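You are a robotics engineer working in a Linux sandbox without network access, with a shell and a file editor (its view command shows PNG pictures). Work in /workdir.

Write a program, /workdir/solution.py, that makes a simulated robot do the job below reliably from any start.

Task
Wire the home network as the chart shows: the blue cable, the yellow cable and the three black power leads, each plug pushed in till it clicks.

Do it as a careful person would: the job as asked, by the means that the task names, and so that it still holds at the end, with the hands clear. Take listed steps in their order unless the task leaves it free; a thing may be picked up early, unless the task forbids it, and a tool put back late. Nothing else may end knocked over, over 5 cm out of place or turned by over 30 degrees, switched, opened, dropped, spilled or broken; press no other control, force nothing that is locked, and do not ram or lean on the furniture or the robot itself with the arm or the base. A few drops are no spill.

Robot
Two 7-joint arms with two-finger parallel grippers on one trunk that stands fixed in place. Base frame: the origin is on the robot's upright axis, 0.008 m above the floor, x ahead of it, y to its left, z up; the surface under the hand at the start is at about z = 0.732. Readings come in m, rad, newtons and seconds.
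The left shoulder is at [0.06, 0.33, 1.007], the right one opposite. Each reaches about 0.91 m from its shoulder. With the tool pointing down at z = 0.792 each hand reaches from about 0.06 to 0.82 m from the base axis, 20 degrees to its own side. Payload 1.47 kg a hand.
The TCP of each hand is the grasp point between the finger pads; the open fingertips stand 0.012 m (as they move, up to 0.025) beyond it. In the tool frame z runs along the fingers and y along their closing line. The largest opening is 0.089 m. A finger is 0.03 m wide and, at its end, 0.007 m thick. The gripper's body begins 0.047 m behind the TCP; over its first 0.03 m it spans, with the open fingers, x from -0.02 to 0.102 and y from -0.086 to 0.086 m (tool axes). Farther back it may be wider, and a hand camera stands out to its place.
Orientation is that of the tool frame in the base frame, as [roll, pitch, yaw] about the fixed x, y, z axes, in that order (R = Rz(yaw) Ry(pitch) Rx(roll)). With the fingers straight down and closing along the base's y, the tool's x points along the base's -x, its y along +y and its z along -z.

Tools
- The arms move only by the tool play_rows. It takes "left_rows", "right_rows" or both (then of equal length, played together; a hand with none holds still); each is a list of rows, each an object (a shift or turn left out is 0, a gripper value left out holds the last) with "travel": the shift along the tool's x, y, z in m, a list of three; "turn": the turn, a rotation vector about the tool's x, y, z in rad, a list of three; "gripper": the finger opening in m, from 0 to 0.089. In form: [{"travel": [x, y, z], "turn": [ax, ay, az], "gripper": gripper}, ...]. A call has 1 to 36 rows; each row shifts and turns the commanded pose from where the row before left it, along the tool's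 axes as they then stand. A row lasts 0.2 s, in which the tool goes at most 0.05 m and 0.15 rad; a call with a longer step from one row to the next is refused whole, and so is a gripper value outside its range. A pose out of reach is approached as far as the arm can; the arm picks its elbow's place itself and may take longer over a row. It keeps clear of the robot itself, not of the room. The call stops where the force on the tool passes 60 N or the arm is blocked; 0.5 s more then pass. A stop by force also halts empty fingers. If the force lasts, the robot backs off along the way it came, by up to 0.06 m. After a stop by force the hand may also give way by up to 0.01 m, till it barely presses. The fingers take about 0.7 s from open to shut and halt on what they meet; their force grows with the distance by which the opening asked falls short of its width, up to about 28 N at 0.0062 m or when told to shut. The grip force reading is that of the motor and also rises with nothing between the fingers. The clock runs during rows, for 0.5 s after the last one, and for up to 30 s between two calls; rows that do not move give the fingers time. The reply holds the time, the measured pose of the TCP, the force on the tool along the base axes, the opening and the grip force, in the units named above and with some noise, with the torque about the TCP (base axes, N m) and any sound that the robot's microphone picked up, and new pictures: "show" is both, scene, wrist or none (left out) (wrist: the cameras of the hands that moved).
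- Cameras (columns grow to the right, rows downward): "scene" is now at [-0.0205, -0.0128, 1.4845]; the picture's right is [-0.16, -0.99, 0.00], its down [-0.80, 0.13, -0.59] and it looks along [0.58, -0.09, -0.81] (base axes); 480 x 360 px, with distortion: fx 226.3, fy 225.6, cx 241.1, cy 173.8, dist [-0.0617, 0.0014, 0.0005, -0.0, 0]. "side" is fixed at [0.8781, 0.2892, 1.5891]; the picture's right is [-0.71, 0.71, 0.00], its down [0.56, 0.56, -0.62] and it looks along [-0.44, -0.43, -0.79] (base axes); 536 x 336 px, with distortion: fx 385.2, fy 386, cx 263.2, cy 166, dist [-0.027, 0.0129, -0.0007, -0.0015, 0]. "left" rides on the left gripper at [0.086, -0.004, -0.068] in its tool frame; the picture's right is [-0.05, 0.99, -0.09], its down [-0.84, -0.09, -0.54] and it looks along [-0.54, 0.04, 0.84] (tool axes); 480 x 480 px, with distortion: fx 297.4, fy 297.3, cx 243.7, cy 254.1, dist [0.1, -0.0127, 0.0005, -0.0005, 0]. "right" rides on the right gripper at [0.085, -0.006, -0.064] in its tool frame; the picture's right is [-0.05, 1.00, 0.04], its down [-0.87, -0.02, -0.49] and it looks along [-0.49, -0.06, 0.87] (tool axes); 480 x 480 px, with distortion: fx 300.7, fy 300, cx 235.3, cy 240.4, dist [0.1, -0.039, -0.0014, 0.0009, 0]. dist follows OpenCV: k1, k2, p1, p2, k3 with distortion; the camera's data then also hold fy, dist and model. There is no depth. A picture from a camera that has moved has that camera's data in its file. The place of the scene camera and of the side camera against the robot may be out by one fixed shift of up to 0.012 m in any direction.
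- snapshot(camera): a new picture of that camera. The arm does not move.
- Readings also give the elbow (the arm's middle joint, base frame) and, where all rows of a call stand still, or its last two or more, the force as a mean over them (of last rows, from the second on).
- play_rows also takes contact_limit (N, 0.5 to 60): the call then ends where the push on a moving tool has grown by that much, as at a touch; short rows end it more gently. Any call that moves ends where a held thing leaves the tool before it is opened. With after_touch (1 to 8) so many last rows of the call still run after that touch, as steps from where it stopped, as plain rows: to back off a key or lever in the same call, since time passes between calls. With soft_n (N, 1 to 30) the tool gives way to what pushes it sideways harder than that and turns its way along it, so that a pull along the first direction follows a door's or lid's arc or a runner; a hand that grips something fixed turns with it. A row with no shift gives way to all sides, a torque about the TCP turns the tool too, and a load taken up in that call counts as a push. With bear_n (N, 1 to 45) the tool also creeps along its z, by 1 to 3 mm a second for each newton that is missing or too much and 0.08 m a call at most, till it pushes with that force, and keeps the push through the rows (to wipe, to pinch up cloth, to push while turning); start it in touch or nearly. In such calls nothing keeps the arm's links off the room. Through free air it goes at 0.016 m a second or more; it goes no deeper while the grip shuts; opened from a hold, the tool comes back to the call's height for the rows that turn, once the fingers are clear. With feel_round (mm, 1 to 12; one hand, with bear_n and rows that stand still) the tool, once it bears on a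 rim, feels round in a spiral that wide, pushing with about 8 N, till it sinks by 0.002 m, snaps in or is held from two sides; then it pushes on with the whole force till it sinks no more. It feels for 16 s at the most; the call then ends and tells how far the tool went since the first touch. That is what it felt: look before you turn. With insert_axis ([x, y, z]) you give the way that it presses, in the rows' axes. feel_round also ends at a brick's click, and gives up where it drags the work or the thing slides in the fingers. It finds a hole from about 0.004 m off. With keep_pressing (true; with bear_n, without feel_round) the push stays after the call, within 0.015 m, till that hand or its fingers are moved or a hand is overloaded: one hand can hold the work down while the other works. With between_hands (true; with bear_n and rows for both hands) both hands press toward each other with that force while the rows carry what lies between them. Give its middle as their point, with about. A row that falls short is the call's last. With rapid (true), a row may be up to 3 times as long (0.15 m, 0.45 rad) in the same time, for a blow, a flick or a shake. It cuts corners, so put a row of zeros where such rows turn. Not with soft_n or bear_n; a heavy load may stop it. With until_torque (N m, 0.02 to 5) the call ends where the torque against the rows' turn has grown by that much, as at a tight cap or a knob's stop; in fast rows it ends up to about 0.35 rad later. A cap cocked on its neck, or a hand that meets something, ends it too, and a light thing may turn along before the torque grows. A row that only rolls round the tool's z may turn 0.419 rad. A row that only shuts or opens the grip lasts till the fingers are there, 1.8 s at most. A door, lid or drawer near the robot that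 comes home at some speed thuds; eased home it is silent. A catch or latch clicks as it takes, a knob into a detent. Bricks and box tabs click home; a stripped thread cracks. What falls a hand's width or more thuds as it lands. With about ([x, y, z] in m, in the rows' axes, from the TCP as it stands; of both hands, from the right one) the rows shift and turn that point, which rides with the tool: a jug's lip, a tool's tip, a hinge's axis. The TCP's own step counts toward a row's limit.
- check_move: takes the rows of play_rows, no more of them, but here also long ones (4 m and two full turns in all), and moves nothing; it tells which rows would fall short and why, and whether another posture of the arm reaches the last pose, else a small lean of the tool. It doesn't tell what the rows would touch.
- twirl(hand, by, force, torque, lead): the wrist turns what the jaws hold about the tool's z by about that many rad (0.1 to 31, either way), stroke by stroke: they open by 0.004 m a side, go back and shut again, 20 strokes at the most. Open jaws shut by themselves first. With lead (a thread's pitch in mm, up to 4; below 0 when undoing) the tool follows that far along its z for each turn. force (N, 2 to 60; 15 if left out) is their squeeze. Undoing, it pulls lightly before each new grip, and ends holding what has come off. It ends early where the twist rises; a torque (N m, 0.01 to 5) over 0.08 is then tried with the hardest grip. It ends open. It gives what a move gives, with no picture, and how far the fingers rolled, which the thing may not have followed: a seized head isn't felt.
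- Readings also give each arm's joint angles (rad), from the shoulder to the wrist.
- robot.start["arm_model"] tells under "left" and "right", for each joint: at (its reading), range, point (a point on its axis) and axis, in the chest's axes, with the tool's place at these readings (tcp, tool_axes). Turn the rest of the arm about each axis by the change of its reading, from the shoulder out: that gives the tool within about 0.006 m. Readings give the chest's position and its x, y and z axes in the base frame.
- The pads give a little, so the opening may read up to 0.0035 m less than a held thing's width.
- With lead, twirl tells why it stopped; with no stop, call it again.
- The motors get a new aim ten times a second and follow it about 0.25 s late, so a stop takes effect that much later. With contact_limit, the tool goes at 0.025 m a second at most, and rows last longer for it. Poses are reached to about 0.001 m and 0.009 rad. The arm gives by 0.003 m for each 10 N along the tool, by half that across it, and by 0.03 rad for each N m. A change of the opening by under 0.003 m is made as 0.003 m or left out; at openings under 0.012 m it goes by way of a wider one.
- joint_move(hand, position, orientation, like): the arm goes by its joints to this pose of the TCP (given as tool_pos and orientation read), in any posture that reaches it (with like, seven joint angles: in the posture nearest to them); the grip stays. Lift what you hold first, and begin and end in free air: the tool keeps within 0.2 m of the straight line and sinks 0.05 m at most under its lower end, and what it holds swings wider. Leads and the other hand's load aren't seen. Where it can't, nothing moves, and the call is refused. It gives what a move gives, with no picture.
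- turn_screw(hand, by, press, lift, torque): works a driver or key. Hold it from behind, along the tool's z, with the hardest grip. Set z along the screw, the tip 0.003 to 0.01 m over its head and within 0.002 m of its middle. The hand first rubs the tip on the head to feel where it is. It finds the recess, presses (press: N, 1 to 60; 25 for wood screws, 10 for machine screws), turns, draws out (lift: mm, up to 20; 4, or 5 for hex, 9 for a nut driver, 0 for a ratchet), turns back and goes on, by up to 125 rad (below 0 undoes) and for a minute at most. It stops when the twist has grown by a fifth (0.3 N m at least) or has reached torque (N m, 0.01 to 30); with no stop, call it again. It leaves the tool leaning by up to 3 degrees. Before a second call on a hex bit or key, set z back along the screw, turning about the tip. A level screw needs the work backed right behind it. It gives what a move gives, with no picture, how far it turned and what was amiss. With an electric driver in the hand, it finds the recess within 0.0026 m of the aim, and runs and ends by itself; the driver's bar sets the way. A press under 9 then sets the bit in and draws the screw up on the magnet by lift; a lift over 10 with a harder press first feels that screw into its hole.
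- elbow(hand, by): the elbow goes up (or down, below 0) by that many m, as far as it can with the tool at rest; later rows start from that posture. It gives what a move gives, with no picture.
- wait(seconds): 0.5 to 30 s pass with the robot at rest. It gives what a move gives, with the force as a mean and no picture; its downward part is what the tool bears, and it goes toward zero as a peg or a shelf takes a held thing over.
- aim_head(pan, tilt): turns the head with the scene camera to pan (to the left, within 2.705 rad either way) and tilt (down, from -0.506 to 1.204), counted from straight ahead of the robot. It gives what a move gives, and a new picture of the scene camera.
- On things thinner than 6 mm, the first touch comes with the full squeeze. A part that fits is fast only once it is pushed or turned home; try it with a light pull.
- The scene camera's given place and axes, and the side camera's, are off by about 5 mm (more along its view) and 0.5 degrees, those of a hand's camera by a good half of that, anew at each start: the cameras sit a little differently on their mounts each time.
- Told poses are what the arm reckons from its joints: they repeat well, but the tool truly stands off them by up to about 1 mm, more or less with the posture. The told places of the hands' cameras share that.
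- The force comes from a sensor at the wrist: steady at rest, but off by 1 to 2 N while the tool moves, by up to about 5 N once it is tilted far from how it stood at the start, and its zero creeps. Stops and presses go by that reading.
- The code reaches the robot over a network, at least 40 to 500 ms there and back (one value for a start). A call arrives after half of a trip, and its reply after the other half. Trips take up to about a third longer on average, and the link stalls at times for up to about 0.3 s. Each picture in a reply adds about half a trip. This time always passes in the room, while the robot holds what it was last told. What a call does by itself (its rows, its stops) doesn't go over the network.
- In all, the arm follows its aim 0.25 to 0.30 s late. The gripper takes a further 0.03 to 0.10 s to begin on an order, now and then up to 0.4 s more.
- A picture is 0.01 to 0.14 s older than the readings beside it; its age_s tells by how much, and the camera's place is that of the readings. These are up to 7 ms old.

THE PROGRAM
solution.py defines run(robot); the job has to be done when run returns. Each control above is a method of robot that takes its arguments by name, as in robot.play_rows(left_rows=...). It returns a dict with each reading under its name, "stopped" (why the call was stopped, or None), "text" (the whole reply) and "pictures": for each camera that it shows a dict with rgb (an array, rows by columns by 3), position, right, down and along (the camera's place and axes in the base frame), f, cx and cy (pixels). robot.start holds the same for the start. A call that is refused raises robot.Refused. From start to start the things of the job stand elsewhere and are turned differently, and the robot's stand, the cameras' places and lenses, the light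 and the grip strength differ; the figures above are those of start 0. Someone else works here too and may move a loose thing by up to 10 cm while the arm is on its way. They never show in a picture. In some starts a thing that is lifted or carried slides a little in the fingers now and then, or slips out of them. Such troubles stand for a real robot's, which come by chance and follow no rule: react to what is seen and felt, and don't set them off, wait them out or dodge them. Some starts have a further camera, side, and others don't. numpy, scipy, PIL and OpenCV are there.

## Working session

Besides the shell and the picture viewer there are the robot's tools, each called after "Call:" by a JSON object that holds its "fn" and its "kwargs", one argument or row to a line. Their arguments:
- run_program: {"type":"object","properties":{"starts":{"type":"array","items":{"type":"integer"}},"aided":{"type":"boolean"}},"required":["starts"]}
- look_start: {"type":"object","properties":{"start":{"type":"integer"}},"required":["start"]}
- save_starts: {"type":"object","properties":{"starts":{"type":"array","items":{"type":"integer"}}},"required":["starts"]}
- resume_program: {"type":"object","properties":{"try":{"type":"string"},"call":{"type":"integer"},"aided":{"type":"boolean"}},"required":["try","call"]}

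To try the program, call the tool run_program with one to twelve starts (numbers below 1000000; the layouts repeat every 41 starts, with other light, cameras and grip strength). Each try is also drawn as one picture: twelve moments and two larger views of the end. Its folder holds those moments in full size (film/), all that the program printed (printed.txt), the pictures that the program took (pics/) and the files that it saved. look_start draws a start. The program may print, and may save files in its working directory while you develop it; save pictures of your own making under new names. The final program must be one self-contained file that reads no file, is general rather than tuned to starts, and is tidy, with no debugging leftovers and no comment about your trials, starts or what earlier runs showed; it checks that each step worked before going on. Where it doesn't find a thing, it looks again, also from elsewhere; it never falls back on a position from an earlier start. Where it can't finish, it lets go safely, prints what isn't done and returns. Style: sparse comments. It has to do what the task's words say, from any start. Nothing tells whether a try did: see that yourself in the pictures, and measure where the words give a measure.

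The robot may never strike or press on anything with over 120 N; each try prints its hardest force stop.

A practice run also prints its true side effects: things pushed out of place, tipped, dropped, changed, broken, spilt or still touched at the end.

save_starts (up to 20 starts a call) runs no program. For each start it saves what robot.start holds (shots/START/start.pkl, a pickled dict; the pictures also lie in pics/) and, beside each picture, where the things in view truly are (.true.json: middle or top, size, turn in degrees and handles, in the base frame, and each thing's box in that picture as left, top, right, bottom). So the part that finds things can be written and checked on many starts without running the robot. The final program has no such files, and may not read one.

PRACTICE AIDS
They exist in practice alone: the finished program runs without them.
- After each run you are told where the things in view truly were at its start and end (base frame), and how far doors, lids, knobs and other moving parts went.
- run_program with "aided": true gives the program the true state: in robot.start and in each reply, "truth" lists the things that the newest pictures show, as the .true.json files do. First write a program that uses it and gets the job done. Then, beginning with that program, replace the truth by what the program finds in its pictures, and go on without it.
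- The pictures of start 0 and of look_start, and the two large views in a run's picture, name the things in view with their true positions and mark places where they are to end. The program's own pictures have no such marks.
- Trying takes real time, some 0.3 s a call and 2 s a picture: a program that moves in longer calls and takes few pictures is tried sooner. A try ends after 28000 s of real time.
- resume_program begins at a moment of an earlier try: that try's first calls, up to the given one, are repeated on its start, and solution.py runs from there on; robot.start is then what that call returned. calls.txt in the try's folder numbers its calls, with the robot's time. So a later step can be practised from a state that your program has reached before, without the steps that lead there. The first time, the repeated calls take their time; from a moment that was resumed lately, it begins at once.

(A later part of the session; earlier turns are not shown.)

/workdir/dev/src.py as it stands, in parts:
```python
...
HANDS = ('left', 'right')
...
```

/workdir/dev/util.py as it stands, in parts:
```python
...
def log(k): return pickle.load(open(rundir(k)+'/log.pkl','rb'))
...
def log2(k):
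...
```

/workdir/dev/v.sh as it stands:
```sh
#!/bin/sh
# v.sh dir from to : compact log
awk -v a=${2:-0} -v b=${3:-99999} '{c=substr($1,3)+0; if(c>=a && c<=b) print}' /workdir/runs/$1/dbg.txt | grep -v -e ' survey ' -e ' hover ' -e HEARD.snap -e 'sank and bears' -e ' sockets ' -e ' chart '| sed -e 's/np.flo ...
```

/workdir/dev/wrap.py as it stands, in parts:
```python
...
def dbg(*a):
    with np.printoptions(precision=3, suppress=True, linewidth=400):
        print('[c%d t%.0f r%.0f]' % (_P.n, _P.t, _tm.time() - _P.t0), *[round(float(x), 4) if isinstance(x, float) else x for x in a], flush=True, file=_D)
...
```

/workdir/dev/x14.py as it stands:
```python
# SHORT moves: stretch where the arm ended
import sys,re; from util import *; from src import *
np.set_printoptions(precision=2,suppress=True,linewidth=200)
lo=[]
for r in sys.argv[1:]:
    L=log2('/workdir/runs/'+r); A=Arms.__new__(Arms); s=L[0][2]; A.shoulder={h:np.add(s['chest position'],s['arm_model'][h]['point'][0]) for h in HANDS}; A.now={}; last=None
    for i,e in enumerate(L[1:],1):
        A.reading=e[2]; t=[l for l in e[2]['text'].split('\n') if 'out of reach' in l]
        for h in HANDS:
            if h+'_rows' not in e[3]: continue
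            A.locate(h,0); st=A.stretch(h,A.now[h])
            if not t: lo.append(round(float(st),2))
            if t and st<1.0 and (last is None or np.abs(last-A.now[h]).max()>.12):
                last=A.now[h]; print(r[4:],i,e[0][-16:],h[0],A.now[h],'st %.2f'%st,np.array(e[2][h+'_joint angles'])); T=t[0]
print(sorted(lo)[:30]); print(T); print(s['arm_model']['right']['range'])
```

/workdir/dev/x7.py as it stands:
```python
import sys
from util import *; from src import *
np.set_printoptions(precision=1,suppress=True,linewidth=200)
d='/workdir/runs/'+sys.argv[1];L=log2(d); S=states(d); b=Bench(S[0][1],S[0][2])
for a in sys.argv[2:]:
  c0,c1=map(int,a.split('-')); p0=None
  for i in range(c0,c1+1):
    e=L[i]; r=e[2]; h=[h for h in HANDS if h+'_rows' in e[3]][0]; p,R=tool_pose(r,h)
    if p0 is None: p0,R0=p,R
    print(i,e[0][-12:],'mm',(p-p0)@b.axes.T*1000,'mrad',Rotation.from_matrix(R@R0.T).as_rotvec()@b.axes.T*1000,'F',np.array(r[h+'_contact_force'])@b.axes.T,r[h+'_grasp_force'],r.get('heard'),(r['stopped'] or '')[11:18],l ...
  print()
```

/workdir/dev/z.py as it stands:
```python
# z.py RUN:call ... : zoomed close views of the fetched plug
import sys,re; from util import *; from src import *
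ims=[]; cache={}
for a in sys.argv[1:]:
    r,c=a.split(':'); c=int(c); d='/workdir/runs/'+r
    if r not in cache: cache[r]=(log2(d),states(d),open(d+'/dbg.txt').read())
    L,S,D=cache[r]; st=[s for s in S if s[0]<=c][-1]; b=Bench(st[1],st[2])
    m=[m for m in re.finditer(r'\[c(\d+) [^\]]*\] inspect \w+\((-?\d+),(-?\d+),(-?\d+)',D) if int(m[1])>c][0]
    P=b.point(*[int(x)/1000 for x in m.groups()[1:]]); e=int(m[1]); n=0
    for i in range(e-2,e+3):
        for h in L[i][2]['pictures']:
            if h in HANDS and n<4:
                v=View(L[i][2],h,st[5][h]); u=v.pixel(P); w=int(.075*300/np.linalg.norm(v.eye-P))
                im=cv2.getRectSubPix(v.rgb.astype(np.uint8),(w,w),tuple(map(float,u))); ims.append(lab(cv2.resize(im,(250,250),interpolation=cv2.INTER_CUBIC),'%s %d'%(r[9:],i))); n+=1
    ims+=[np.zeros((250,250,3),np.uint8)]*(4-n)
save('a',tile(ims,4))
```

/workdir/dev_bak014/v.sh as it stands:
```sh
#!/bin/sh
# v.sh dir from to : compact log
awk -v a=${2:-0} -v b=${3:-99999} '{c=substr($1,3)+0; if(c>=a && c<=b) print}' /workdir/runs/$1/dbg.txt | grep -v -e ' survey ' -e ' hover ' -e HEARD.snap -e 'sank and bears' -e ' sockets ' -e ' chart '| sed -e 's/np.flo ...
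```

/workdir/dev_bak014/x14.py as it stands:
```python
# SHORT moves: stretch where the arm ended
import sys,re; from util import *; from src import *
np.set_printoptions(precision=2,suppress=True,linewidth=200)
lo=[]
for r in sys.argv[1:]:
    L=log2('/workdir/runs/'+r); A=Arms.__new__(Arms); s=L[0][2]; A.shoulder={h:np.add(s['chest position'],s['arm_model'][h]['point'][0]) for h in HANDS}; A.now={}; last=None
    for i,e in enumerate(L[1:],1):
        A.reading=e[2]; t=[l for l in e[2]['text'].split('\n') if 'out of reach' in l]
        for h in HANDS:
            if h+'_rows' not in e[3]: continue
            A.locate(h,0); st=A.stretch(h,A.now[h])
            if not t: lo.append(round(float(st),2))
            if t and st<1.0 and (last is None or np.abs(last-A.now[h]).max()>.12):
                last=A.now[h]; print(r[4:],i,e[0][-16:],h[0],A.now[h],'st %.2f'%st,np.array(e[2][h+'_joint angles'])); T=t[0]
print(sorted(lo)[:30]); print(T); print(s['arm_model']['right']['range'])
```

```bash
cd /workdir/dev && cat > x17.py <<'E'
import re,glob,collections,sys
D=collections.defaultdict(list); R=[]
for f in sorted(glob.glob('/workdir/runs/%s_*/dbg.txt'%sys.argv[1])):
    if '015_start2/' in f or '015_start0/' in f: continue
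    for blk in re.split(r'\] (?:FETCH|SHIFT) ',open(f).read())[1:]:
        g=re.search(r'grasp \[(.*?)\] cov (\S+)',blk); p=re.search(r'pick short (\S+) spare (\S+)',blk); i=re.search(r'c(\d+) .*inspect .* raw (\S+) \[(.*?)\]',blk)
        if g and p and float(p[2])>-.01:
            c=blk.split()[1][0]; lean=abs(float(g[1].split()[2])); D[c=='a',lean].append(round(float(p[2])*1000,1))
            roll=float(i[3].split()[1])
            if c!='a' and (abs(roll)>.2 or abs(float(p[2]))>.0009): R.append('%s:%s z%s roll%.2f sp%.1f'%(f[14:-8].replace('_start','_'),i[1],i[2],roll,float(p[2])*1000))
for k in sorted(D): print(k,sorted(collections.Counter(D[k]).items()))
print(R)
E
python3 x17.py '01[45]'; grep -l check_move ../runs/*/calls.txt | head -3; grep -h -E 'SHORT' ../runs/015_start40/dbg.txt | head -2 | cut -c1-250; grep -h ENDS ../runs/015_start40/dbg.txt | sed -n 11p;  grep -h SHORT ../runs/015_start2/dbg.txt | head -2 | cut -c1-250; ./w.sh 014_start2 0 200 | cut -c1-150
```

```text
(False, 0.0) [(-2.2, 1), (-1.8, 2), (-1.7, 1), (-0.3, 10), (-0.2, 18), (-0.1, 7), (0.1, 19), (0.2, 31), (0.4, 4), (0.7, 1), (2.5, 1), (3.9, 2), (4.2, 1), (4.7, 2)]
(False, 0.1) [(-0.2, 1), (0.2, 2), (0.5, 2), (0.6, 3), (0.7, 10), (1.0, 1), (3.1, 1), (4.7, 1)]
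(False, 0.2) [(0.5, 1), (0.6, 1), (0.8, 1), (1.0, 1), (3.0, 1)]
(True, 0.0) [(-0.2, 11), (-0.1, 22), (0.0, 55), (0.1, 17), (0.2, 21), (0.3, 3), (0.4, 3), (0.5, 3), (4.8, 1)]
(True, 0.1) [(-0.2, 1), (0.0, 5), (0.1, 1), (0.2, 2), (0.3, 1), (0.4, 8), (0.5, 1), (0.7, 3), (0.8, 1)]
(True, 0.2) [(0.0, 2), (0.8, 2), (1.0, 1), (1.3, 1)]
(True, 0.3) [(0.3, 1), (0.8, 1), (1.2, 1), (1.3, 1)]
['014_1:30 z75.9 roll0.19 sp3.0', '014_14:249 z7.0 roll-0.03 sp1.0', '014_2:29 z3.7 roll0.27 sp0.1', '014_25:352 z10.8 roll0.34 sp0.7', '014_32:393 z3.0 roll0.24 sp-0.1', '014_32:414 z3.5 roll-0.21 sp0.2', '014_40:182 z4.5 roll0.46 sp-2.2', '014_9:284 z1.5 roll-0.28 sp-1.7', '014_9:374 z2.5 roll0.31 sp-0.2', '015_12:229 z4.0 roll0.21 sp0.1', '015_18:171 z4.5 roll-0.09 sp1.0', '015_19:277 z2.8 roll0.25 sp0.1', '015_19:300 z13.3 roll0.00 sp2.5', '015_19:338 z9.2 roll0.28 sp3.9', '015_19:353 z8.8 roll0.34 sp3.9', '015_19:390 z8.3 roll0.16 sp3.1', '015_19:405 z8.0 roll0.04 sp-1.8', '015_19:444 z8.8 roll-0.30 sp4.7', '015_19:482 z8.2 roll0.37 sp4.2', '015_19:497 z8.5 roll0.40 sp0.1', '015_19:517 z9.0 roll0.53 sp4.7', '015_19:532 z9.5 roll0.56 sp4.7', '015_40:206 z4.2 roll0.46 sp-1.8', '015_9:162 z3.0 roll-0.24 sp0.2', '015_9:321 z2.5 roll-0.30 sp-0.2']
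../runs/004_start0/calls.txt
[c225 t574 r815] SHORT right hand out of reach, approached as far as the arm can: row 6 (row 6: the arm would meet the robot's body; short by 0.006 m and 0.035 rad)
[c237 t593 r833] SHORT right hand out of reach, approached as far as the arm can: row 6 (row 6: the arm would meet the robot's body; short by 0.006 m and 0.035 rad)
[c224 t571 r814] ENDS [3.682 0.03 ] [-0.026  0.55   0.   ]
[c193 t405 r441] SHORT left hand out of reach, approached as far as the arm can: row 2 (row 2: the arm would meet the robot's body; short by 0.008 m and 0.0 rad)
[c195 t407 r442] SHORT left hand out of reach, approached as far as the arm can: row 1 (row 1: the arm would meet the robot's body; short by 0.011 m and 0.0 rad)
 JOINT_MOVE JOINT_MOVE MIX MIX MIX MIX MIX MIX
c26 F r u9(610,189,6,-67)->10 g1/.000 lay(630,240,3 c0.00) <thud, thud, > haul
c44 F r u9(630,240,24,0)!->10 NONE haul
c53 F r u9(630,240,24,0)!->10 NONE haul
c62 F l l6(18,286,6,86)!->1 NONE haul
c70 F l l6(18,286,6,86)!->1 NONE haul
c78 F r l7(437,194,6,-59)!->2 NONE haul
c87 F r l7(437,194,6,-59)!->2 NONE haul
c96 F l u8(25,249,6,82)!->4 NONE haul
c104 F l u8(25,249,6,82)!->4 NONE
c112 F r a1(516,154,7,-93)->6 g1/.000 p14:7.8 OK
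c131 F l a4(38,127,7,64)->5 g1/.000 p14:9.0 OK
c149 F r a2(165,129,7,79)->8 SHORT SHORT g1/.000 p14:-0.2 F:8.6 OK JOINT_MOVE
c174 F l a0(-60,177,7,82)->0 g1/.000 p14:9.2 OK
c193 F r a5(759,52,7,-63)->9 g1/.000
```

```bash
cd /workdir/dev && ./w.sh 015_start19 386 600 | cut -c1-220;  sh v.sh 015_start19 493 512 | cut -c1-150 | grep -v survey; grep sockets ../runs/015_start19/dbg.txt | cut -c1-500; grep -A4 -i -m2 'check' ../runs/004_start0/printed.txt | cut -c1-600
```

```text
c386 F l l7(267,237,7,105)->2 g1/.003 short0.0004 spare0.0031
c401 F r l7(266,236,7,105)->2 g1/.007 short0.0034 spare-0.0018 lay(210,210,102 c0.00) JOINT_MOVE
c421 F l l7(223,210,7,71)->2 g1/.004 short0.0007 spare-0.0129 END lay(210,250,73 c0.00) JOINT_MOVE
c440 F l l7(207,242,7,71)->2 g1/.000 short0.0009 spare0.0047
c455 F l l7(206,241,7,68)->2 g1/.000 tow0.047/0.0993 pinch0.0043 JOINT_MOVE
c478 F l l7(244,234,7,83)->2 ERR -1.0 -1.4 -2.6 4 t83 g1/.008 short0.0005 spare0.0042
c493 F r l7(244,232,7,83)->2 g1/.005 short0.0035 spare0.0001 lay(180,250,82 c0.00) JOINT_MOVE
c513 F l l7(196,247,7,60)->2 g1/.000 short0.0005 spare0.0047
c528 F l l7(198,247,7,60)->2 g1/.000 short0.0005 spare0.0047
[c493 t1259] FETCH right l7(244,232,7,83 m0.92) socket 2 tries 14 
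[c497 t1267] inspect l7(243,232,8,82 m0.84 e -0.0 -0.9 -2.3 4 t83) raw 8.5 [-0.015 0.4 ]
[c497 t1267] grasp [-1.709 -0.25 -0. ] cov 0.38 ready 1 blocked 0.005 gap 0.127
[c497 t1267] ENDS [0. 0.03 0.06 0.09 0.12 0.15 0.18 0.21] [-0.138 -0.35 -0. ]
[c502 t1278] pick short 0.0035 spare 0.0001 [0.4 0.2 2.9] 28.5
[c503 t1280] lay down 0.18 0.25 1.4361 crowd 0.0026
[c9 t25 r28] sockets [1.    1.    1.    1.    1.    1.    1.    1.    1.    1.    0.988 1.    1.   ] [-0.535 -0.231 -0.251  0.072  0.467  1.265 -0.009 -0.072 -0.434  0.476 -0.649 -0.076 -0.023] [ 0.185 -0.115  0.585  0.585  0.36   0.735  0.06  -0.165 -0.615  0.235 -0.74  -0.515 -0.59 ] [59.831 91.596 43.861 43.836 45.611 93.643 48.018 47.943 94.957 45.893 40.119 39.844]
```

```bash
cd /workdir/dev && for s in 9 10 12 18 25 26 29 37; do echo "== $s"; ./w.sh 015_start$s | grep -v -E '^c[0-9]+ F . [a-z0-9(),-]*>[0-9]+ g1/[.0-9]* (p[0-9:.]* )+OK$' | cut -c1-190 | tail -n +2; done
```

```text
== 9
c28 S r a3(601,5,5,-86)->7 END PAIRS1 lay(615,120,-85 c0.00)
c48 S l a4(-52,25,7,89)->0 g0/.000 STOP:n row 1 (left hand): the force on the too short0.0005 spare-0.0120
c63 S l a4(-53,27,7,85)->0 g0/.000 lay(-30,110,89 c0.00)
c81 F r a1(481,84,7,-67)->6 g0/.025 lay(480,150,-67 c0.00) JOINT_MOVE
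c158 S l u8(16,168,7,85)->4 g0/.000 lay(15,220,91 c0.00)
c195 F l l6(131,213,7,89)->1 g1/.191 tow0.0955/0.2359 p14:10.6 OK
c218 S l u8(-129,134,7,78)!->4 ERR -1.7 -1.6 9.7 -3 t76 g0/.000 lay(-30,110,83 c0.00)
c237 F l l7(401,200,7,-94)->2 g1/.022 p14:11.7 OK JOINT_MOVE
c257 F r a3(636,151,7,-86)!->7 ERR -0.5 -0.4 0.2 21 t90 g1/.036 p14:9.7 OK
c276 F r a5(679,97,7,-52)->9 ERR -1.1 0.6 0.2 19 t90 g1/.000 p14:9.8 OK
c295 F r u9(545,277,7,-109)->10 g1/.000 p14:5.4 p28:16.5 OK SNARED
== 10
c28 S l a2(136,8,5,82)->5 short0.0102 spare-1.0000
c43 S l a2(136,10,7,82)->5 short0.0104 spare-1.0000
c58 S l a2(136,10,7,82)->5 tow0.0947/1.1016 short0.0105 spare-1.0000
c73 S l a2(136,11,7,82)->5 short0.0101 spare-1.0000
c88 S l a2(136,10,7,82)->5 short0.0105 spare-1.0000
c103 S r l7(451,160,7,-78)->2 g0/.005 lay(465,220,-79 c0.00)
c140 F l a2(136,11,7,82)->5 tow0.1028/1.1028 short0.0103 spare-1.0000
c155 F l a2(136,10,7,82)->5 END PAIRS1 lay(165,190,90 c0.00)
c181 F l a4(137,71,7,86)->8 g0/.000 lay(240,130,85 c0.01)
c318 F r a5(692,94,7,-146)->9 g0/.000 lay(690,140,-108 c0.00)
== 12
c28 S r a3(571,15,5,-66)->7 END lay(600,90,-62 c0.00)
c45 S r a5(467,13,7,-66)->6 END lay(495,80,-58 c0.00)
c143 F l l6(120,189,7,98)->1 g1/.017 p14:1.3 F:11.7 OK
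== 18
c28 S l a0(32,16,5,88)->5 END lay(30,130,81 c0.00)
c46 F r a5(534,65,7,58)!->6 g1/.141 tow0.055/1.0801 p14:2.2 p28:7.2 OK
c86 S l l6(146,162,7,125)->1 g0/.011 lay(180,220,102 c0.00)
c144 F l l6(178,220,7,114)->1 g1/.008 p14:0.8 F:6.6 p28:11.8 OK
c167 F r l7(383,226,7,-102)->2 g1/.000 p14:0.7 F:6.8 p28:6.8 p46:11.2 OK
c192 F r a3(624,68,7,-84)->7 g1/.000 p14:-0.5 F:3.4 p28:7.6 OK
c215 F r a1(712,89,7,-54)->9 g1/.000 p14:0.7 F:4.2 p28:8.8 OK
c238 F r u9(704,245,7,-84)->10 g1/.000 p14:-0.7 F:6.3 p28:6.4 p46:11.3 OK
c263 S l u8(160,303,7,92)->4 g0/.003 lay(150,250,85 c0.00)
c281 F l u8(150,249,7,92)->4 g1/.035 p14:0.2 F:6.5 p28:9.2 p46:11.6 OK
== 25
c28 S r a3(594,11,5,-80)->7 END lay(630,100,-75 c0.00)
c125 S l u8(72,163,7,69)->4 g0/.000 lay(-15,220,69 c0.00)
c143 F l l6(27,259,7,121)->1 g0/.015 lay(45,190,110 c0.00)
c161 S l u8(10,108,7,31)->4 g0/.000 lay(-30,220,34 c0.00)
c219 F r a3(632,112,7,-80)!->7 ERR -0.0 -1.1 -0.5 29 t90 g1/.000 p14:4.6 p28:9.5 OK
c259 F r u9(515,220,7,-99)->10 g1/.000 p14:5.3 p28:6.4 p46:17.5 BEHIND p46:33.3 LOST
c285 F r u9(621,32,7,-35)->10 g1/.013 p14:-0.2 F:11.3 OK
c307 F l u8(93,171,7,80)->4 g1/.081 p14:1.4 F:7.2 p28:12.0 OK
== 26
c28 S l a4(155,8,6,86)->8 END lay(150,110,84 c0.00)
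c46 S r a5(693,14,7,-85)->9 END lay(705,110,-90 c0.00)
c64 S l u8(152,305,7,101)->4 g0/.000 lay(105,220,98 c0.01)
c159 F l l6(21,242,7,75)->1 g1/.000 SHORT p14:-1.9 SHORT F:-4.1 SHORT SHORT F:11.2 OK SHORT SHORT SHORT SHORT JOINT_MOVE
c193 F l l7(391,249,7,-104)->2 g1/.000 p14:1.9 F:12.2 OK
c234 F r u9(700,187,7,-81)->10 g1/.000 SHORT p14:10.4 OK SHORT SHORT SHORT SHORT JOINT_MOVE
c262 F r a5(726,130,7,-111)!->9 ERR 1.5 -0.9 0.9 -178 t90 g1/.000 p14:7.5 OK
c281 F l u8(107,208,7,79)->4 g1/.068 p14:0.6 F:10.9 OK
== 29
c28 S l a4(63,7,5,76)->5 END lay(30,90,80 c0.00)
c46 F r a5(504,36,7,-70)->6 g0/.000 lay(555,120,-64 c0.00)
c141 F l l6(73,246,7,68)->1 g0/.131 tow0.0475/0.3318 pinch0.0058
c181 F r l7(385,257,7,-103)->2 g0/.016 lay(375,220,-99 c0.02)
c199 F r l7(380,219,7,-92)->2 g1/.005 p14:1.1 F:11.5 OK
c240 F r a1(686,216,7,-81)!->9 ERR 0.1 -0.1 -0.3 162 t90 g1/.000 p14:7.2 OK
c259 F r u9(665,299,7,-85)->10 g1/.000 p14:-0.5 F:10.5 OK
== 37
c28 S l a4(65,8,5,76)->5 END lay(45,110,77 c0.00)
c107 F l l6(13,36,7,73)->1 g0/.000 lay(0,100,72 c0.00)
c144 F l a0(19,198,7,91)->0 g1/.000 SHORT SNAG SHORT SNAG lay(0,90,0 c0.00) SHORT SNAG SHORT SHORT SHORT SHORT SHORT JOINT_MOVE
c198 F l l7(427,183,7,-121)->2 g1/.011 SNAG p14:7.2 p28:7.8 p46:12.5 OK
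c241 F r a3(248,265,7,-106)->9 ERR 0.2 1.6 0.3 17 t90 g0/.048 lay(270,230,-104 c0.00) JOINT_MOVE
c260 F r a3(265,235,7,-99)->9 ERR -0.7 1.1 0.3 20 t90 g1/.005 p14:-0.6 F:3.4 p28:7.9 OK
c303 F l u8(139,273,7,91)->4 g1/.000 p14:6.8 p28:11.7 OK SHORT SHORT JOINT_MOVE
```

```bash
cd /workdir/dev && sh v.sh 015_start10 28 40 | cut -c1-170 | grep -v survey; sh v.sh 015_start10 155 166 | cut -c1-170 | grep -v survey;  python3 x7.py 015_start10 32-35;  sh v.sh 015_start9 48 58 | cut -c1-250 | grep -v survey; python3 x7.py 015_start9 53-57; grep SHORT ../runs/015_start26/dbg.txt | sed -n '1p;5p;9p' | cut -c1-230;  grep SHORT ../runs/015_start37/dbg.txt | sed -n '1p;3p' | cut -c1-230; python3 x14.py 015_start26 015_start37 | head -n -3 | cut -c1-150; grep -m3 check_move ../runs/004_start0/calls.txt | cut -c1-200; python3 z.py 015_start10:28 015_start10:155 015_start9:28 015_start9:48
```

```text
[c28 t80] SHIFT left a2(136,8,5,82 m0.84) socket 5 tries 0 unsure
[c32 t90] inspect a2(136,6,6,78 m0.88 e -1.5 -0.2 0.1 0 t90) raw 5.7 [-0.09 -0.06]
[c32 t90] ENDS [8.251 0.972 8.488 0.692 8.726 0.405 9.042 0.21 ] [-0.198 0.27 0. ]
[c36 t99] pick short 0.0102 spare -1.0000 [0. 0.4 1.4] 0.1
[c155 t386] FETCH left a2(136,10,7,82 m0.81) socket 5 tries 2 unsure
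[c159 t397] inspect a2(136,7,6,77 m0.88 e -1.3 0.5 0.1 0 t90) raw 5.5 [-0.06 -0.12]
[c159 t397] ENDS [8.211 0.938 8.447 0.66 8.684 0.374 8.999 0.21 ] [-0.217 0.27 0. ]
[c164 t408] pick short 0.0005 spare 0.0001 [-0.2 0.4 0.4] 27.7
[c164 t408] END 0
32 closely/look mm [0. 0. 0.] mrad [0. 0. 0.] F [ 0.3 -0.1 -0.1] 0.0 None  4
33 /reach_round mm [ -3.3  37.  -41.7] mrad [ 490.8   45.5 -202.9] F [-0.2 -0.3  0.1] 0.1 None  9
34 ound/guarded mm [ -2.6  30.9 -67.5] mrad [ 490.8   45.5 -202.9] F [-0.1 -0.2  0. ] 0.1 None  6
35 ound/guarded mm [ -2.   28.9 -71.6] mrad [ 493.5   48.7 -202. ] F [-0.2 -0.2  1.2] 0.4 None row 6 ( 8

[c48 t106] SHIFT left a4(-52,25,7,89 m0.75) socket 0 tries 0 
[c52 t114] inspect a4(-53,23,6,87 m0.91 e -1.3 -0.9 0.2 1 t90) raw 3.5 [ 0. -0.19]
[c52 t114] grasp [ 1.61 0.04 -0.3 ] cov 0.32 ready 0 blocked 0.000 gap 0.004
[c52 t114] ENDS [7.228 0.03 6.643 0.09 6.018 0.15 5.648 0.21 ] [0.039 0.35 0. ]
[c56 t125] STOP stopped in row 1 (left hand): the force on the tool passed its limit at 60 N (the readings are from after the stop)
[c56 t125] pick short 0.0005 spare -0.0120 [-0.6 0.1 0. ] 22.6
53 /reach_round mm [0. 0. 0.] mrad [0. 0. 0.] F [-0.4  0.4 -0.5] 0.0 None  25
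54 ound/guarded mm [ -0.6  -9.8 -27.7] mrad [0. 0. 0.] F [-0.8  0.4 -0.9] 0.0 None  6
55 ound/guarded mm [ -1.1 -13.  -40.2] mrad [ 1.8  9.  -1.1] F [-0.3  0.5 -0.2] 0.1 None  7
56 ch/pick/grip mm [  0.1 -13.3 -35.5] mrad [ 1.8 10.  -1.1] F [-0.1  0.6  0. ] 22.6 None row 1 ( 1
57 ch/pick/grip mm [ -0.3 -13.5 -35.8] mrad [ 1.8 10.  -1.1] F [-0.3  0.2 -1.1] 0.0 None  1

[c170 t419 r561] SHORT left hand out of reach, approached as far as the arm can: row 1 (row 1: joint 3, 7 at its end (1 is at the shoulder); short by 0.004 m and 0.035 rad)
[c181 t448 r595] SHORT left hand out of reach, approached as far as the arm can: row 2 (row 2: joint 3, 7 at its end (1 is at the shoulder); short by 0.013 m and 0.035 rad)
[c245 t610 r830] SHORT right hand out of reach, approached as far as the arm can: row 2 (row 2: joint 1, 3, 7 at its end (1 is at the shoulder); short by 0.004 m and 0.017 rad)
[c154 t376 r520] SHORT left hand out of reach, approached as far as the arm can: row 16 (row 16: joint 3, 7 at its end (1 is at the shoulder); short by 0.004 m and 0.07 rad)
[c158 t385 r546] SHORT left hand out of reach, approached as far as the arm can: row 2 (row 2: joint 3, 7 at its end (1 is at the shoulder); short by 0.01 m and 0.017 rad)
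start26 170 p/insert/guarded l [ 0.65  0.23  0.8  -0.07  0.04  0.02] st 0.83 [-2.9  -0.61  3.05  1.71  0.04  0.78 -3.06]
start26 181 survey/look r [ 0.47 -0.51  0.94 -0.08 -0.06 -0.  ] st 0.62 [-1.84  0.74  1.72  2.06 -0.75  1.36 -2.89]
start26 182 vey/look/guarded l [ 0.59  0.27  0.88 -0.05 -0.06  0.03] st 0.74 [-2.91 -0.34  3.03  1.84  0.01  1.03 -3.07]
start26 188 survey/look r [ 0.53 -0.39  0.92 -0.08  0.05 -0.  ] st 0.63 [-1.57  0.57  1.6   2.12 -0.67  1.08 -2.71]
start26 189 vey/look/guarded l [ 0.59  0.26  0.92 -0.06  0.05  0.02] st 0.72 [-2.92 -0.21  3.05  1.94 -0.    0.94 -3.07]
start26 245 p/insert/guarded r [ 0.61 -0.32  0.79 -0.08  0.04 -0.01] st 0.75 [-3.01 -0.48  3.03  1.95  0.06  0.68 -3.07]
start26 250 survey/look l [ 0.56  0.46  0.95 -0.07 -0.03 -0.  ] st 0.72 [-1.39  0.67  1.42  1.81 -0.69  1.32 -3.  ]
start26 250 survey/look r [ 0.6  -0.33  0.86 -0.09  0.02 -0.02] st 0.73 [-3.02 -0.34  3.02  1.94  0.03  0.86 -3.07]
start26 257 survey/look l [ 0.59  0.26  0.92 -0.08  0.05 -0.  ] st 0.72 [-0.98  0.6   1.32  1.9  -0.67  1.11 -2.63]
start26 257 survey/look r [ 0.53 -0.34  0.92 -0.09  0.05 -0.01] st 0.62 [-2.98 -0.02  2.97  2.17 -0.02  0.9  -3.06]
start37 154 rt/carry/guarded l [0.55 0.31 0.83 0.03 0.05 0.01] st 0.65 [-3.   -0.23  3.05  2.18  0.01  0.68 -3.06]
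start37 166 survey/look r [ 0.47 -0.51  0.96 -0.03 -0.06  0.  ] st 0.63 [-1.81  0.82  1.76  2.   -0.8   1.46 -2.91]
start37 167 vey/look/guarded l [ 0.5   0.31  0.92  0.01 -0.09  0.02] st 0.61 [-2.96 -0.01  3.03  2.16 -0.02  1.06 -3.06]
start37 173 survey/look l [ 0.54  0.27  0.94 -0.03  0.05 -0.  ] st 0.65 [-2.88 -0.04  3.    2.09  0.01  0.96 -3.06]
start37 173 survey/look r [ 0.52 -0.39  0.94 -0.03  0.05  0.  ] st 0.63 [-1.6   0.69  1.68  2.1  -0.75  1.19 -2.7 ]
start37 174 vey/look/guarded l [ 0.54  0.28  0.94 -0.03  0.05 -0.  ] st 0.65 [-2.88 -0.04  2.99  2.09  0.01  0.96 -3.07]
start37 323 survey/look r [ 0.53 -0.39  0.94 -0.03  0.05  0.  ] st 0.63 [-1.59  0.68  1.68  2.09 -0.74  1.19 -2.71]
start37 324 vey/look/guarded l [ 0.54  0.28  0.94 -0.03  0.05  0.  ] st 0.65 [-2.94 -0.04  3.04  2.1  -0.    0.96 -3.07]
13 37.6 s check_move
14 38.0 s check_move
```

View /workdir/v/a.png

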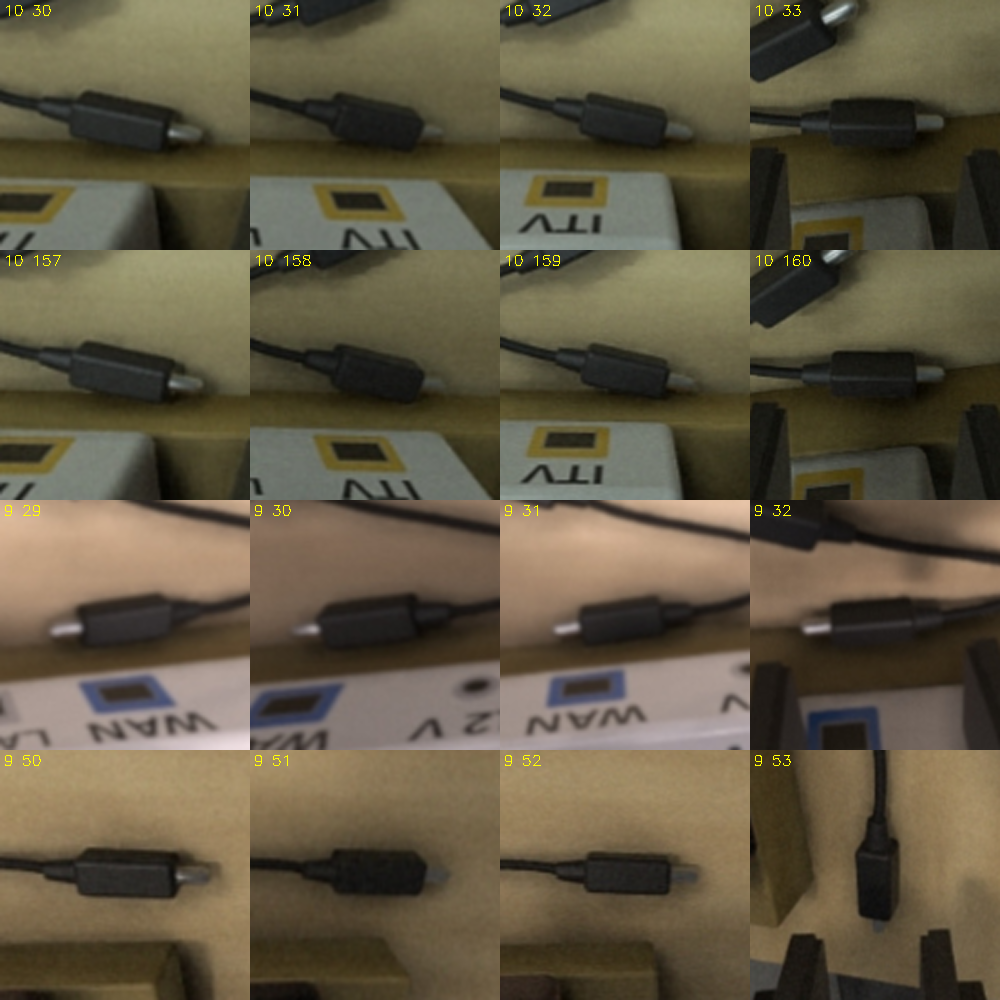

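```bash
cd /workdir/dev && cat > x18.py <<'E'
from util import *; from src import *
np.set_printoptions(precision=2,suppress=True,linewidth=200)
for t,n,r in log(4):
    if n=='check_move': print({k:v for k,v in r.items() if k!='pictures'})
for r in sorted(glob.glob('/workdir/runs/015_*')):
    if r.endswith(('start0','start2')): continue
    L=log2(r)
    for i,e in enumerate(L[1:],1):
        if e[0].endswith('insert/carry/guarded') and 'carry' not in L[i-1][0]:
            h=[h for h in HANDS if h+'_rows' in e[3]][0]; a=np.array(L[i-1][2][h+'_joint angles']); b=np.array(e[2][h+'_joint angles'])
            if a[2]>2.0 or b[2]>2.0 or b[6]<-2.97 or a[1]<.3: print(r[23:],i,h[0],a,b)
E
python3 x18.py | cut -c1-700; grep -i -A2 'check' ../runs/004_start0/printed.txt | head; grep -n check_move ../runs/004_start0/*.py | head -3
```

```text
{'stopped': None, 'text': 'right hand would fall short: row 1 (row 1: joint 1 at its end (1 is at the shoulder); short by 0.194 m and 0.349 rad; no clear posture reaches the last pose from here)', 'right hand would fall short': 'row 1 (row 1: joint 1 at its end (1 is at the shoulder); short by 0.194 m and 0.349 rad; no clear posture reaches the last pose from here)', 'truth': [{'name': 'blue network cable', 'centre': [0.397, -0.168, 0.735], 'corners': [[0.358, 0.099, 0.739], [0.336, -0.431, 0.739], [0.336, -0.431, 0.739], [0.358, 0.099, 0.739]], 'top_z': 0.739}, {'name': 'blue network plug', 'centre': [0.347, 0.12, 0.739], 'size': [0.015, 0.013, 0.05], 'yaw': 26.0, 'tilt': 90, 'foot_top_z': 
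{'stopped': None, 'text': 'right hand would fall short: row 4, 5, 6 (row 4: joint 7 at its end (1 is at the shoulder); short by 0.004 m and 0.035 rad; another posture of the arm reaches the last pose)', 'right hand would fall short': 'row 4, 5, 6 (row 4: joint 7 at its end (1 is at the shoulder); short by 0.004 m and 0.035 rad; another posture of the arm reaches the last pose)', 'truth': [{'name': 'blue network cable', 'centre': [0.397, -0.168, 0.735], 'corners': [[0.358, 0.099, 0.739], [0.336, -0.431, 0.739], [0.336, -0.431, 0.739], [0.358, 0.099, 0.739]], 'top_z': 0.739}, {'name': 'blue network plug', 'centre': [0.347, 0.12, 0.739], 'size': [0.015, 0.013, 0.05], 'yaw': 26.0, 'tilt': 90, 'f
10 268 l [-0.76  0.25  0.94  2.43 -0.48  0.7  -0.61] [-0.59  0.85  0.96  1.74 -0.93  0.91 -2.39]
10 384 l [-0.52  0.28  1.02  2.44 -0.49  0.62 -0.66] [-0.11  1.05  0.91  1.31 -0.88  1.15 -2.25]
12 93 l [-1.42 -0.18  2.05  2.5   0.    0.55 -0.98] [-2.04 -0.94  2.67  1.18  0.33  1.02 -2.37]
12 113 l [-2.3  -0.16  2.56  2.38  0.06  0.78 -1.02] [-2.11 -0.48  2.68  1.96  0.21  0.67 -2.57]
12 133 l [-2.48  0.2   2.44  2.74 -0.39  0.65 -0.79] [-2.48 -0.12  2.54  2.47  0.1   0.45 -3.05]
12 153 l [-1.92  0.09  2.48  2.65 -0.36  0.61 -0.45] [-1.95 -0.22  2.16  2.43  0.3   0.49 -3.06]
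12 215 r [-1.63  0.2   1.53  2.57 -0.44  0.61 -1.13] [-0.94  0.75  1.19  2.06 -0.91  0.93 -2.5 ]
12 254 l [-1.81  0.28  2.53  2.83 -0.35  0.59 -0.68] [-1.97 -0.49  2.44  2.02  0.43  0.74 -2.81]
18 56 r [-1.95 -0.23  2.23  2.44  0.18  0.52 -1.01] [-2.04 -0.44  2.51  2.07  0.36  0.71 -2.8 ]
18 154 l [-1.45 -0.1   2.12  2.52  0.03  0.66 -0.63] [-0.84  0.55  1.07  2.2  -0.81  0.69 -2.46]
18 177 r [-1.68 -0.02  2.5   2.58 -0.17  0.56 -0.25] [-2.04 -0.89  2.67  1.29  0.39  1.03 -2.45]
18 202 r [-2.09 -0.08  2.14  2.59  0.06  0.41 -1.57] [-1.94 -0.41  2.34  2.17  0.43  0.69 -2.93]
18 225 r [-1.61  0.11  1.38  2.59 -0.3   0.52 -2.05] [-1.    0.34  1.11  2.37 -0.54  0.63 -2.52]
18 291 l [-1.8   0.17  2.37  2.74 -0.29  0.56 -0.83] [-2.02 -0.53  2.52  1.95  0.41  0.75 -2.98]
19 98 l [-1.66  0.06  2.33  2.69 -0.1   0.53 -0.12] [-1.98 -0.59  2.68  1.82  0.33  0.78 -2.62]
19 118 l [-2.24  0.13  2.44  2.77 -0.28  0.48 -1.48] [-2.12 -0.28  2.49  2.33  0.29  0.57 -3.  ]
19 138 l [-1.54 -0.5   1.76  2.51  0.74  0.71 -1.71] [-0.73  0.31  0.94  2.37 -0.48  0.59 -2.58]
19 324 l [-1.65  0.12  2.51  2.75 -0.19  0.53 -0.58] [-1.99 -0.5   2.65  1.98  0.31  0.71 -2.67]
25 115 l [-1.82 -0.16  1.99  2.56  0.25  0.58 -0.6 ] [-1.12  0.62  1.23  2.28 -0.89  0.79 -2.38]
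25 189 l [-1.98  0.12  2.27  2.74 -0.25  0.52 -0.67] [-2.34 -0.28  2.59  2.31  0.26  0.57 -3.06]
25 209 r [-1.08  0.15  1.79  2.68 -0.35  0.55 -0.58] [ 0.21  1.02  0.91  1.38 -0.87  1.13 -1.93]
25 229 r [-1.19  0.3   1.13  2.48 -0.56  0.59 -1.38] [-0.61  0.68  1.07  2.08 -0.83  0.85 -2.22]
25 249 r [-2.13 -0.07  2.14  2.61  0.05  0.53 -0.79] [-1.06  0.71  1.21  2.2  -0.93  0.85 -2.44]
25 269 r [-2.1   0.19  2.4   2.81 -0.34  0.51 -0.88] [-1.03  0.53  1.04  2.23 -0.71  0.72 -2.67]
25 317 l [-2.    0.09  2.44  2.75 -0.34  0.39 -0.98] [-2.11 -0.42  2.7   2.13  0.13  0.49 -2.59]
26 169 l [-1.84 -0.26  2.02  2.51  0.4   0.55 -2.04] [-2.9  -0.61  3.05  1.71  0.04  0.78 -3.06]
26 225 r [-0.84  0.3   0.91  2.4  -0.45  0.63 -0.27] [-0.42  0.95  1.02  1.62 -0.93  1.08 -2.2 ]
26 244 r [-2.12 -0.28  2.05  2.5   0.39  0.55 -2.  ] [-3.01 -0.47  3.03  1.96  0.06  0.67 -3.07]
29 113 l [-0.99  0.27  1.19  2.52 -0.54  0.61 -0.77] [-0.22  0.85  1.04  1.82 -0.92  1.   -1.82]
29 132 l [-2.    0.3   2.19  2.84 -0.54  0.57 -0.6 ] [-1.2   0.55  1.3   2.39 -0.86  0.73 -2.29]
29 172 l [-1.58  0.09  2.13  2.7  -0.22  0.52 -0.84] [-0.89  0.43  1.13  2.35 -0.68  0.66 -2.28]
29 291 l [-1.72  0.17  2.51  2.8  -0.25  0.53 -0.35] [-2.05 -0.49  2.6   2.01  0.34  0.7  -2.68]
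37 154 l [-1.8  -0.28  1.96  2.45  0.38  0.62 -1.68] [-3.   -0.23  3.05  2.18  0.01  0.68 -3.06]
37 293 r [-2.38  0.29  2.37  2.81 -0.45  0.58 -1.1 ] [-0.93  0.82  1.12  1.92 -0.91  0.98 -2.5 ]
37 313 l [-1.06 -0.41  1.61  2.56  0.62  0.68 -1.51] [-2.13 -0.78  2.42  1.61  0.58  0.94 -3.07]
40 37 r [-1.4  -0.05  1.92  2.56 -0.11  0.59 -1.36] [-1.77 -0.45  2.27  2.17  0.46  0.63 -2.87]
40 100 l [-1.85  0.23  1.96  2.68 -0.46  0.6  -1.29] [-1.93 -0.96  2.58  1.18  0.48  1.1  -2.58]
40 120 l [-2.32  0.29  2.15  2.77 -0.51  0.59 -1.33] [-0.93  0.52  1.06  2.17 -0.67  0.78 -2.66]
40 140 l [-2.37  0.39  2.49  2.86 -0.27  0.71 -0.47] [-2.43 -0.19  2.6   2.61 -0.42 -0.11 -2.61]
40 160 r [-1.6  -0.09  2.58  2.46  0.07  0.73 -0.12] [-1.97 -0.81  2.66  1.44  0.32  0.91 -2.41]
40 180 r [-2.05  0.07  2.05  2.62 -0.2   0.56 -1.53] [-1.92 -0.37  2.32  2.2   0.39  0.68 -2.92]
40 254 r [-2.05  0.41  2.55  2.88 -0.49  0.89 -0.28] [-1.39  0.37  1.44  2.53 -0.95  0.48 -2.21]
40 295 l [-0.84 -0.42  1.58  2.56  0.62  0.69 -1.68] [-1.8  -0.58  2.29  1.97  0.59  0.81 -3.07]
9 130 l [-1.97  0.11  2.1   2.65 -0.24  0.58 -1.1 ] [-2.09 -0.72  2.67  1.57  0.35  0.91 -2.6 ]
9 149 l [-2.08 -0.15  2.13  2.52  0.01  0.45 -1.55] [-2.   -0.41  2.4   2.15  0.38  0.6  -2.92]
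9 186 l [-1.44  0.24  1.14  2.45 -0.45  0.62 -1.56] [-1.38  0.56  1.22  2.25 -0.77  0.79 -2.71]
9 209 l [-2.27  0.29  2.47  2.82 -0.39  0.6  -0.95] [-1.25  0.44  1.2   2.31 -0.64  0.73 -2.66]
9 247 l [-1.19 -0.59  1.93  2.25  0.85  0.83 -1.42] [-1.73 -0.78  1.8   2.22  0.99  0.94 -0.47]
9 267 r [-1.72 -0.07  2.04  2.58 -0.01  0.45 -1.37] [-2.   -0.62  2.52  1.78  0.44  0.84 -2.91]
9 305 r [-1.89  0.16  2.51  2.72 -0.21  0.59 -0.47] [-2.56 -0.37  2.81  2.08  0.18  0.67 -3.08]
9 327 l [-1.71  0.23  1.8   2.64 -0.46  0.6  -1.23] [-0.72  0.61  1.11  2.12 -0.78  0.85 -2.21]
61:        print(b.call('check_move',right_rows=b.rows('right',[([.75,.2,.8],tool(0,0))],step=1,ang=3))['text'])
62:        r=b.call('check_move',right_rows=b.rows('right',[([.6,-.2,.8],tool(1.5,0))],step=.1,ang=.3)); print(r)
```

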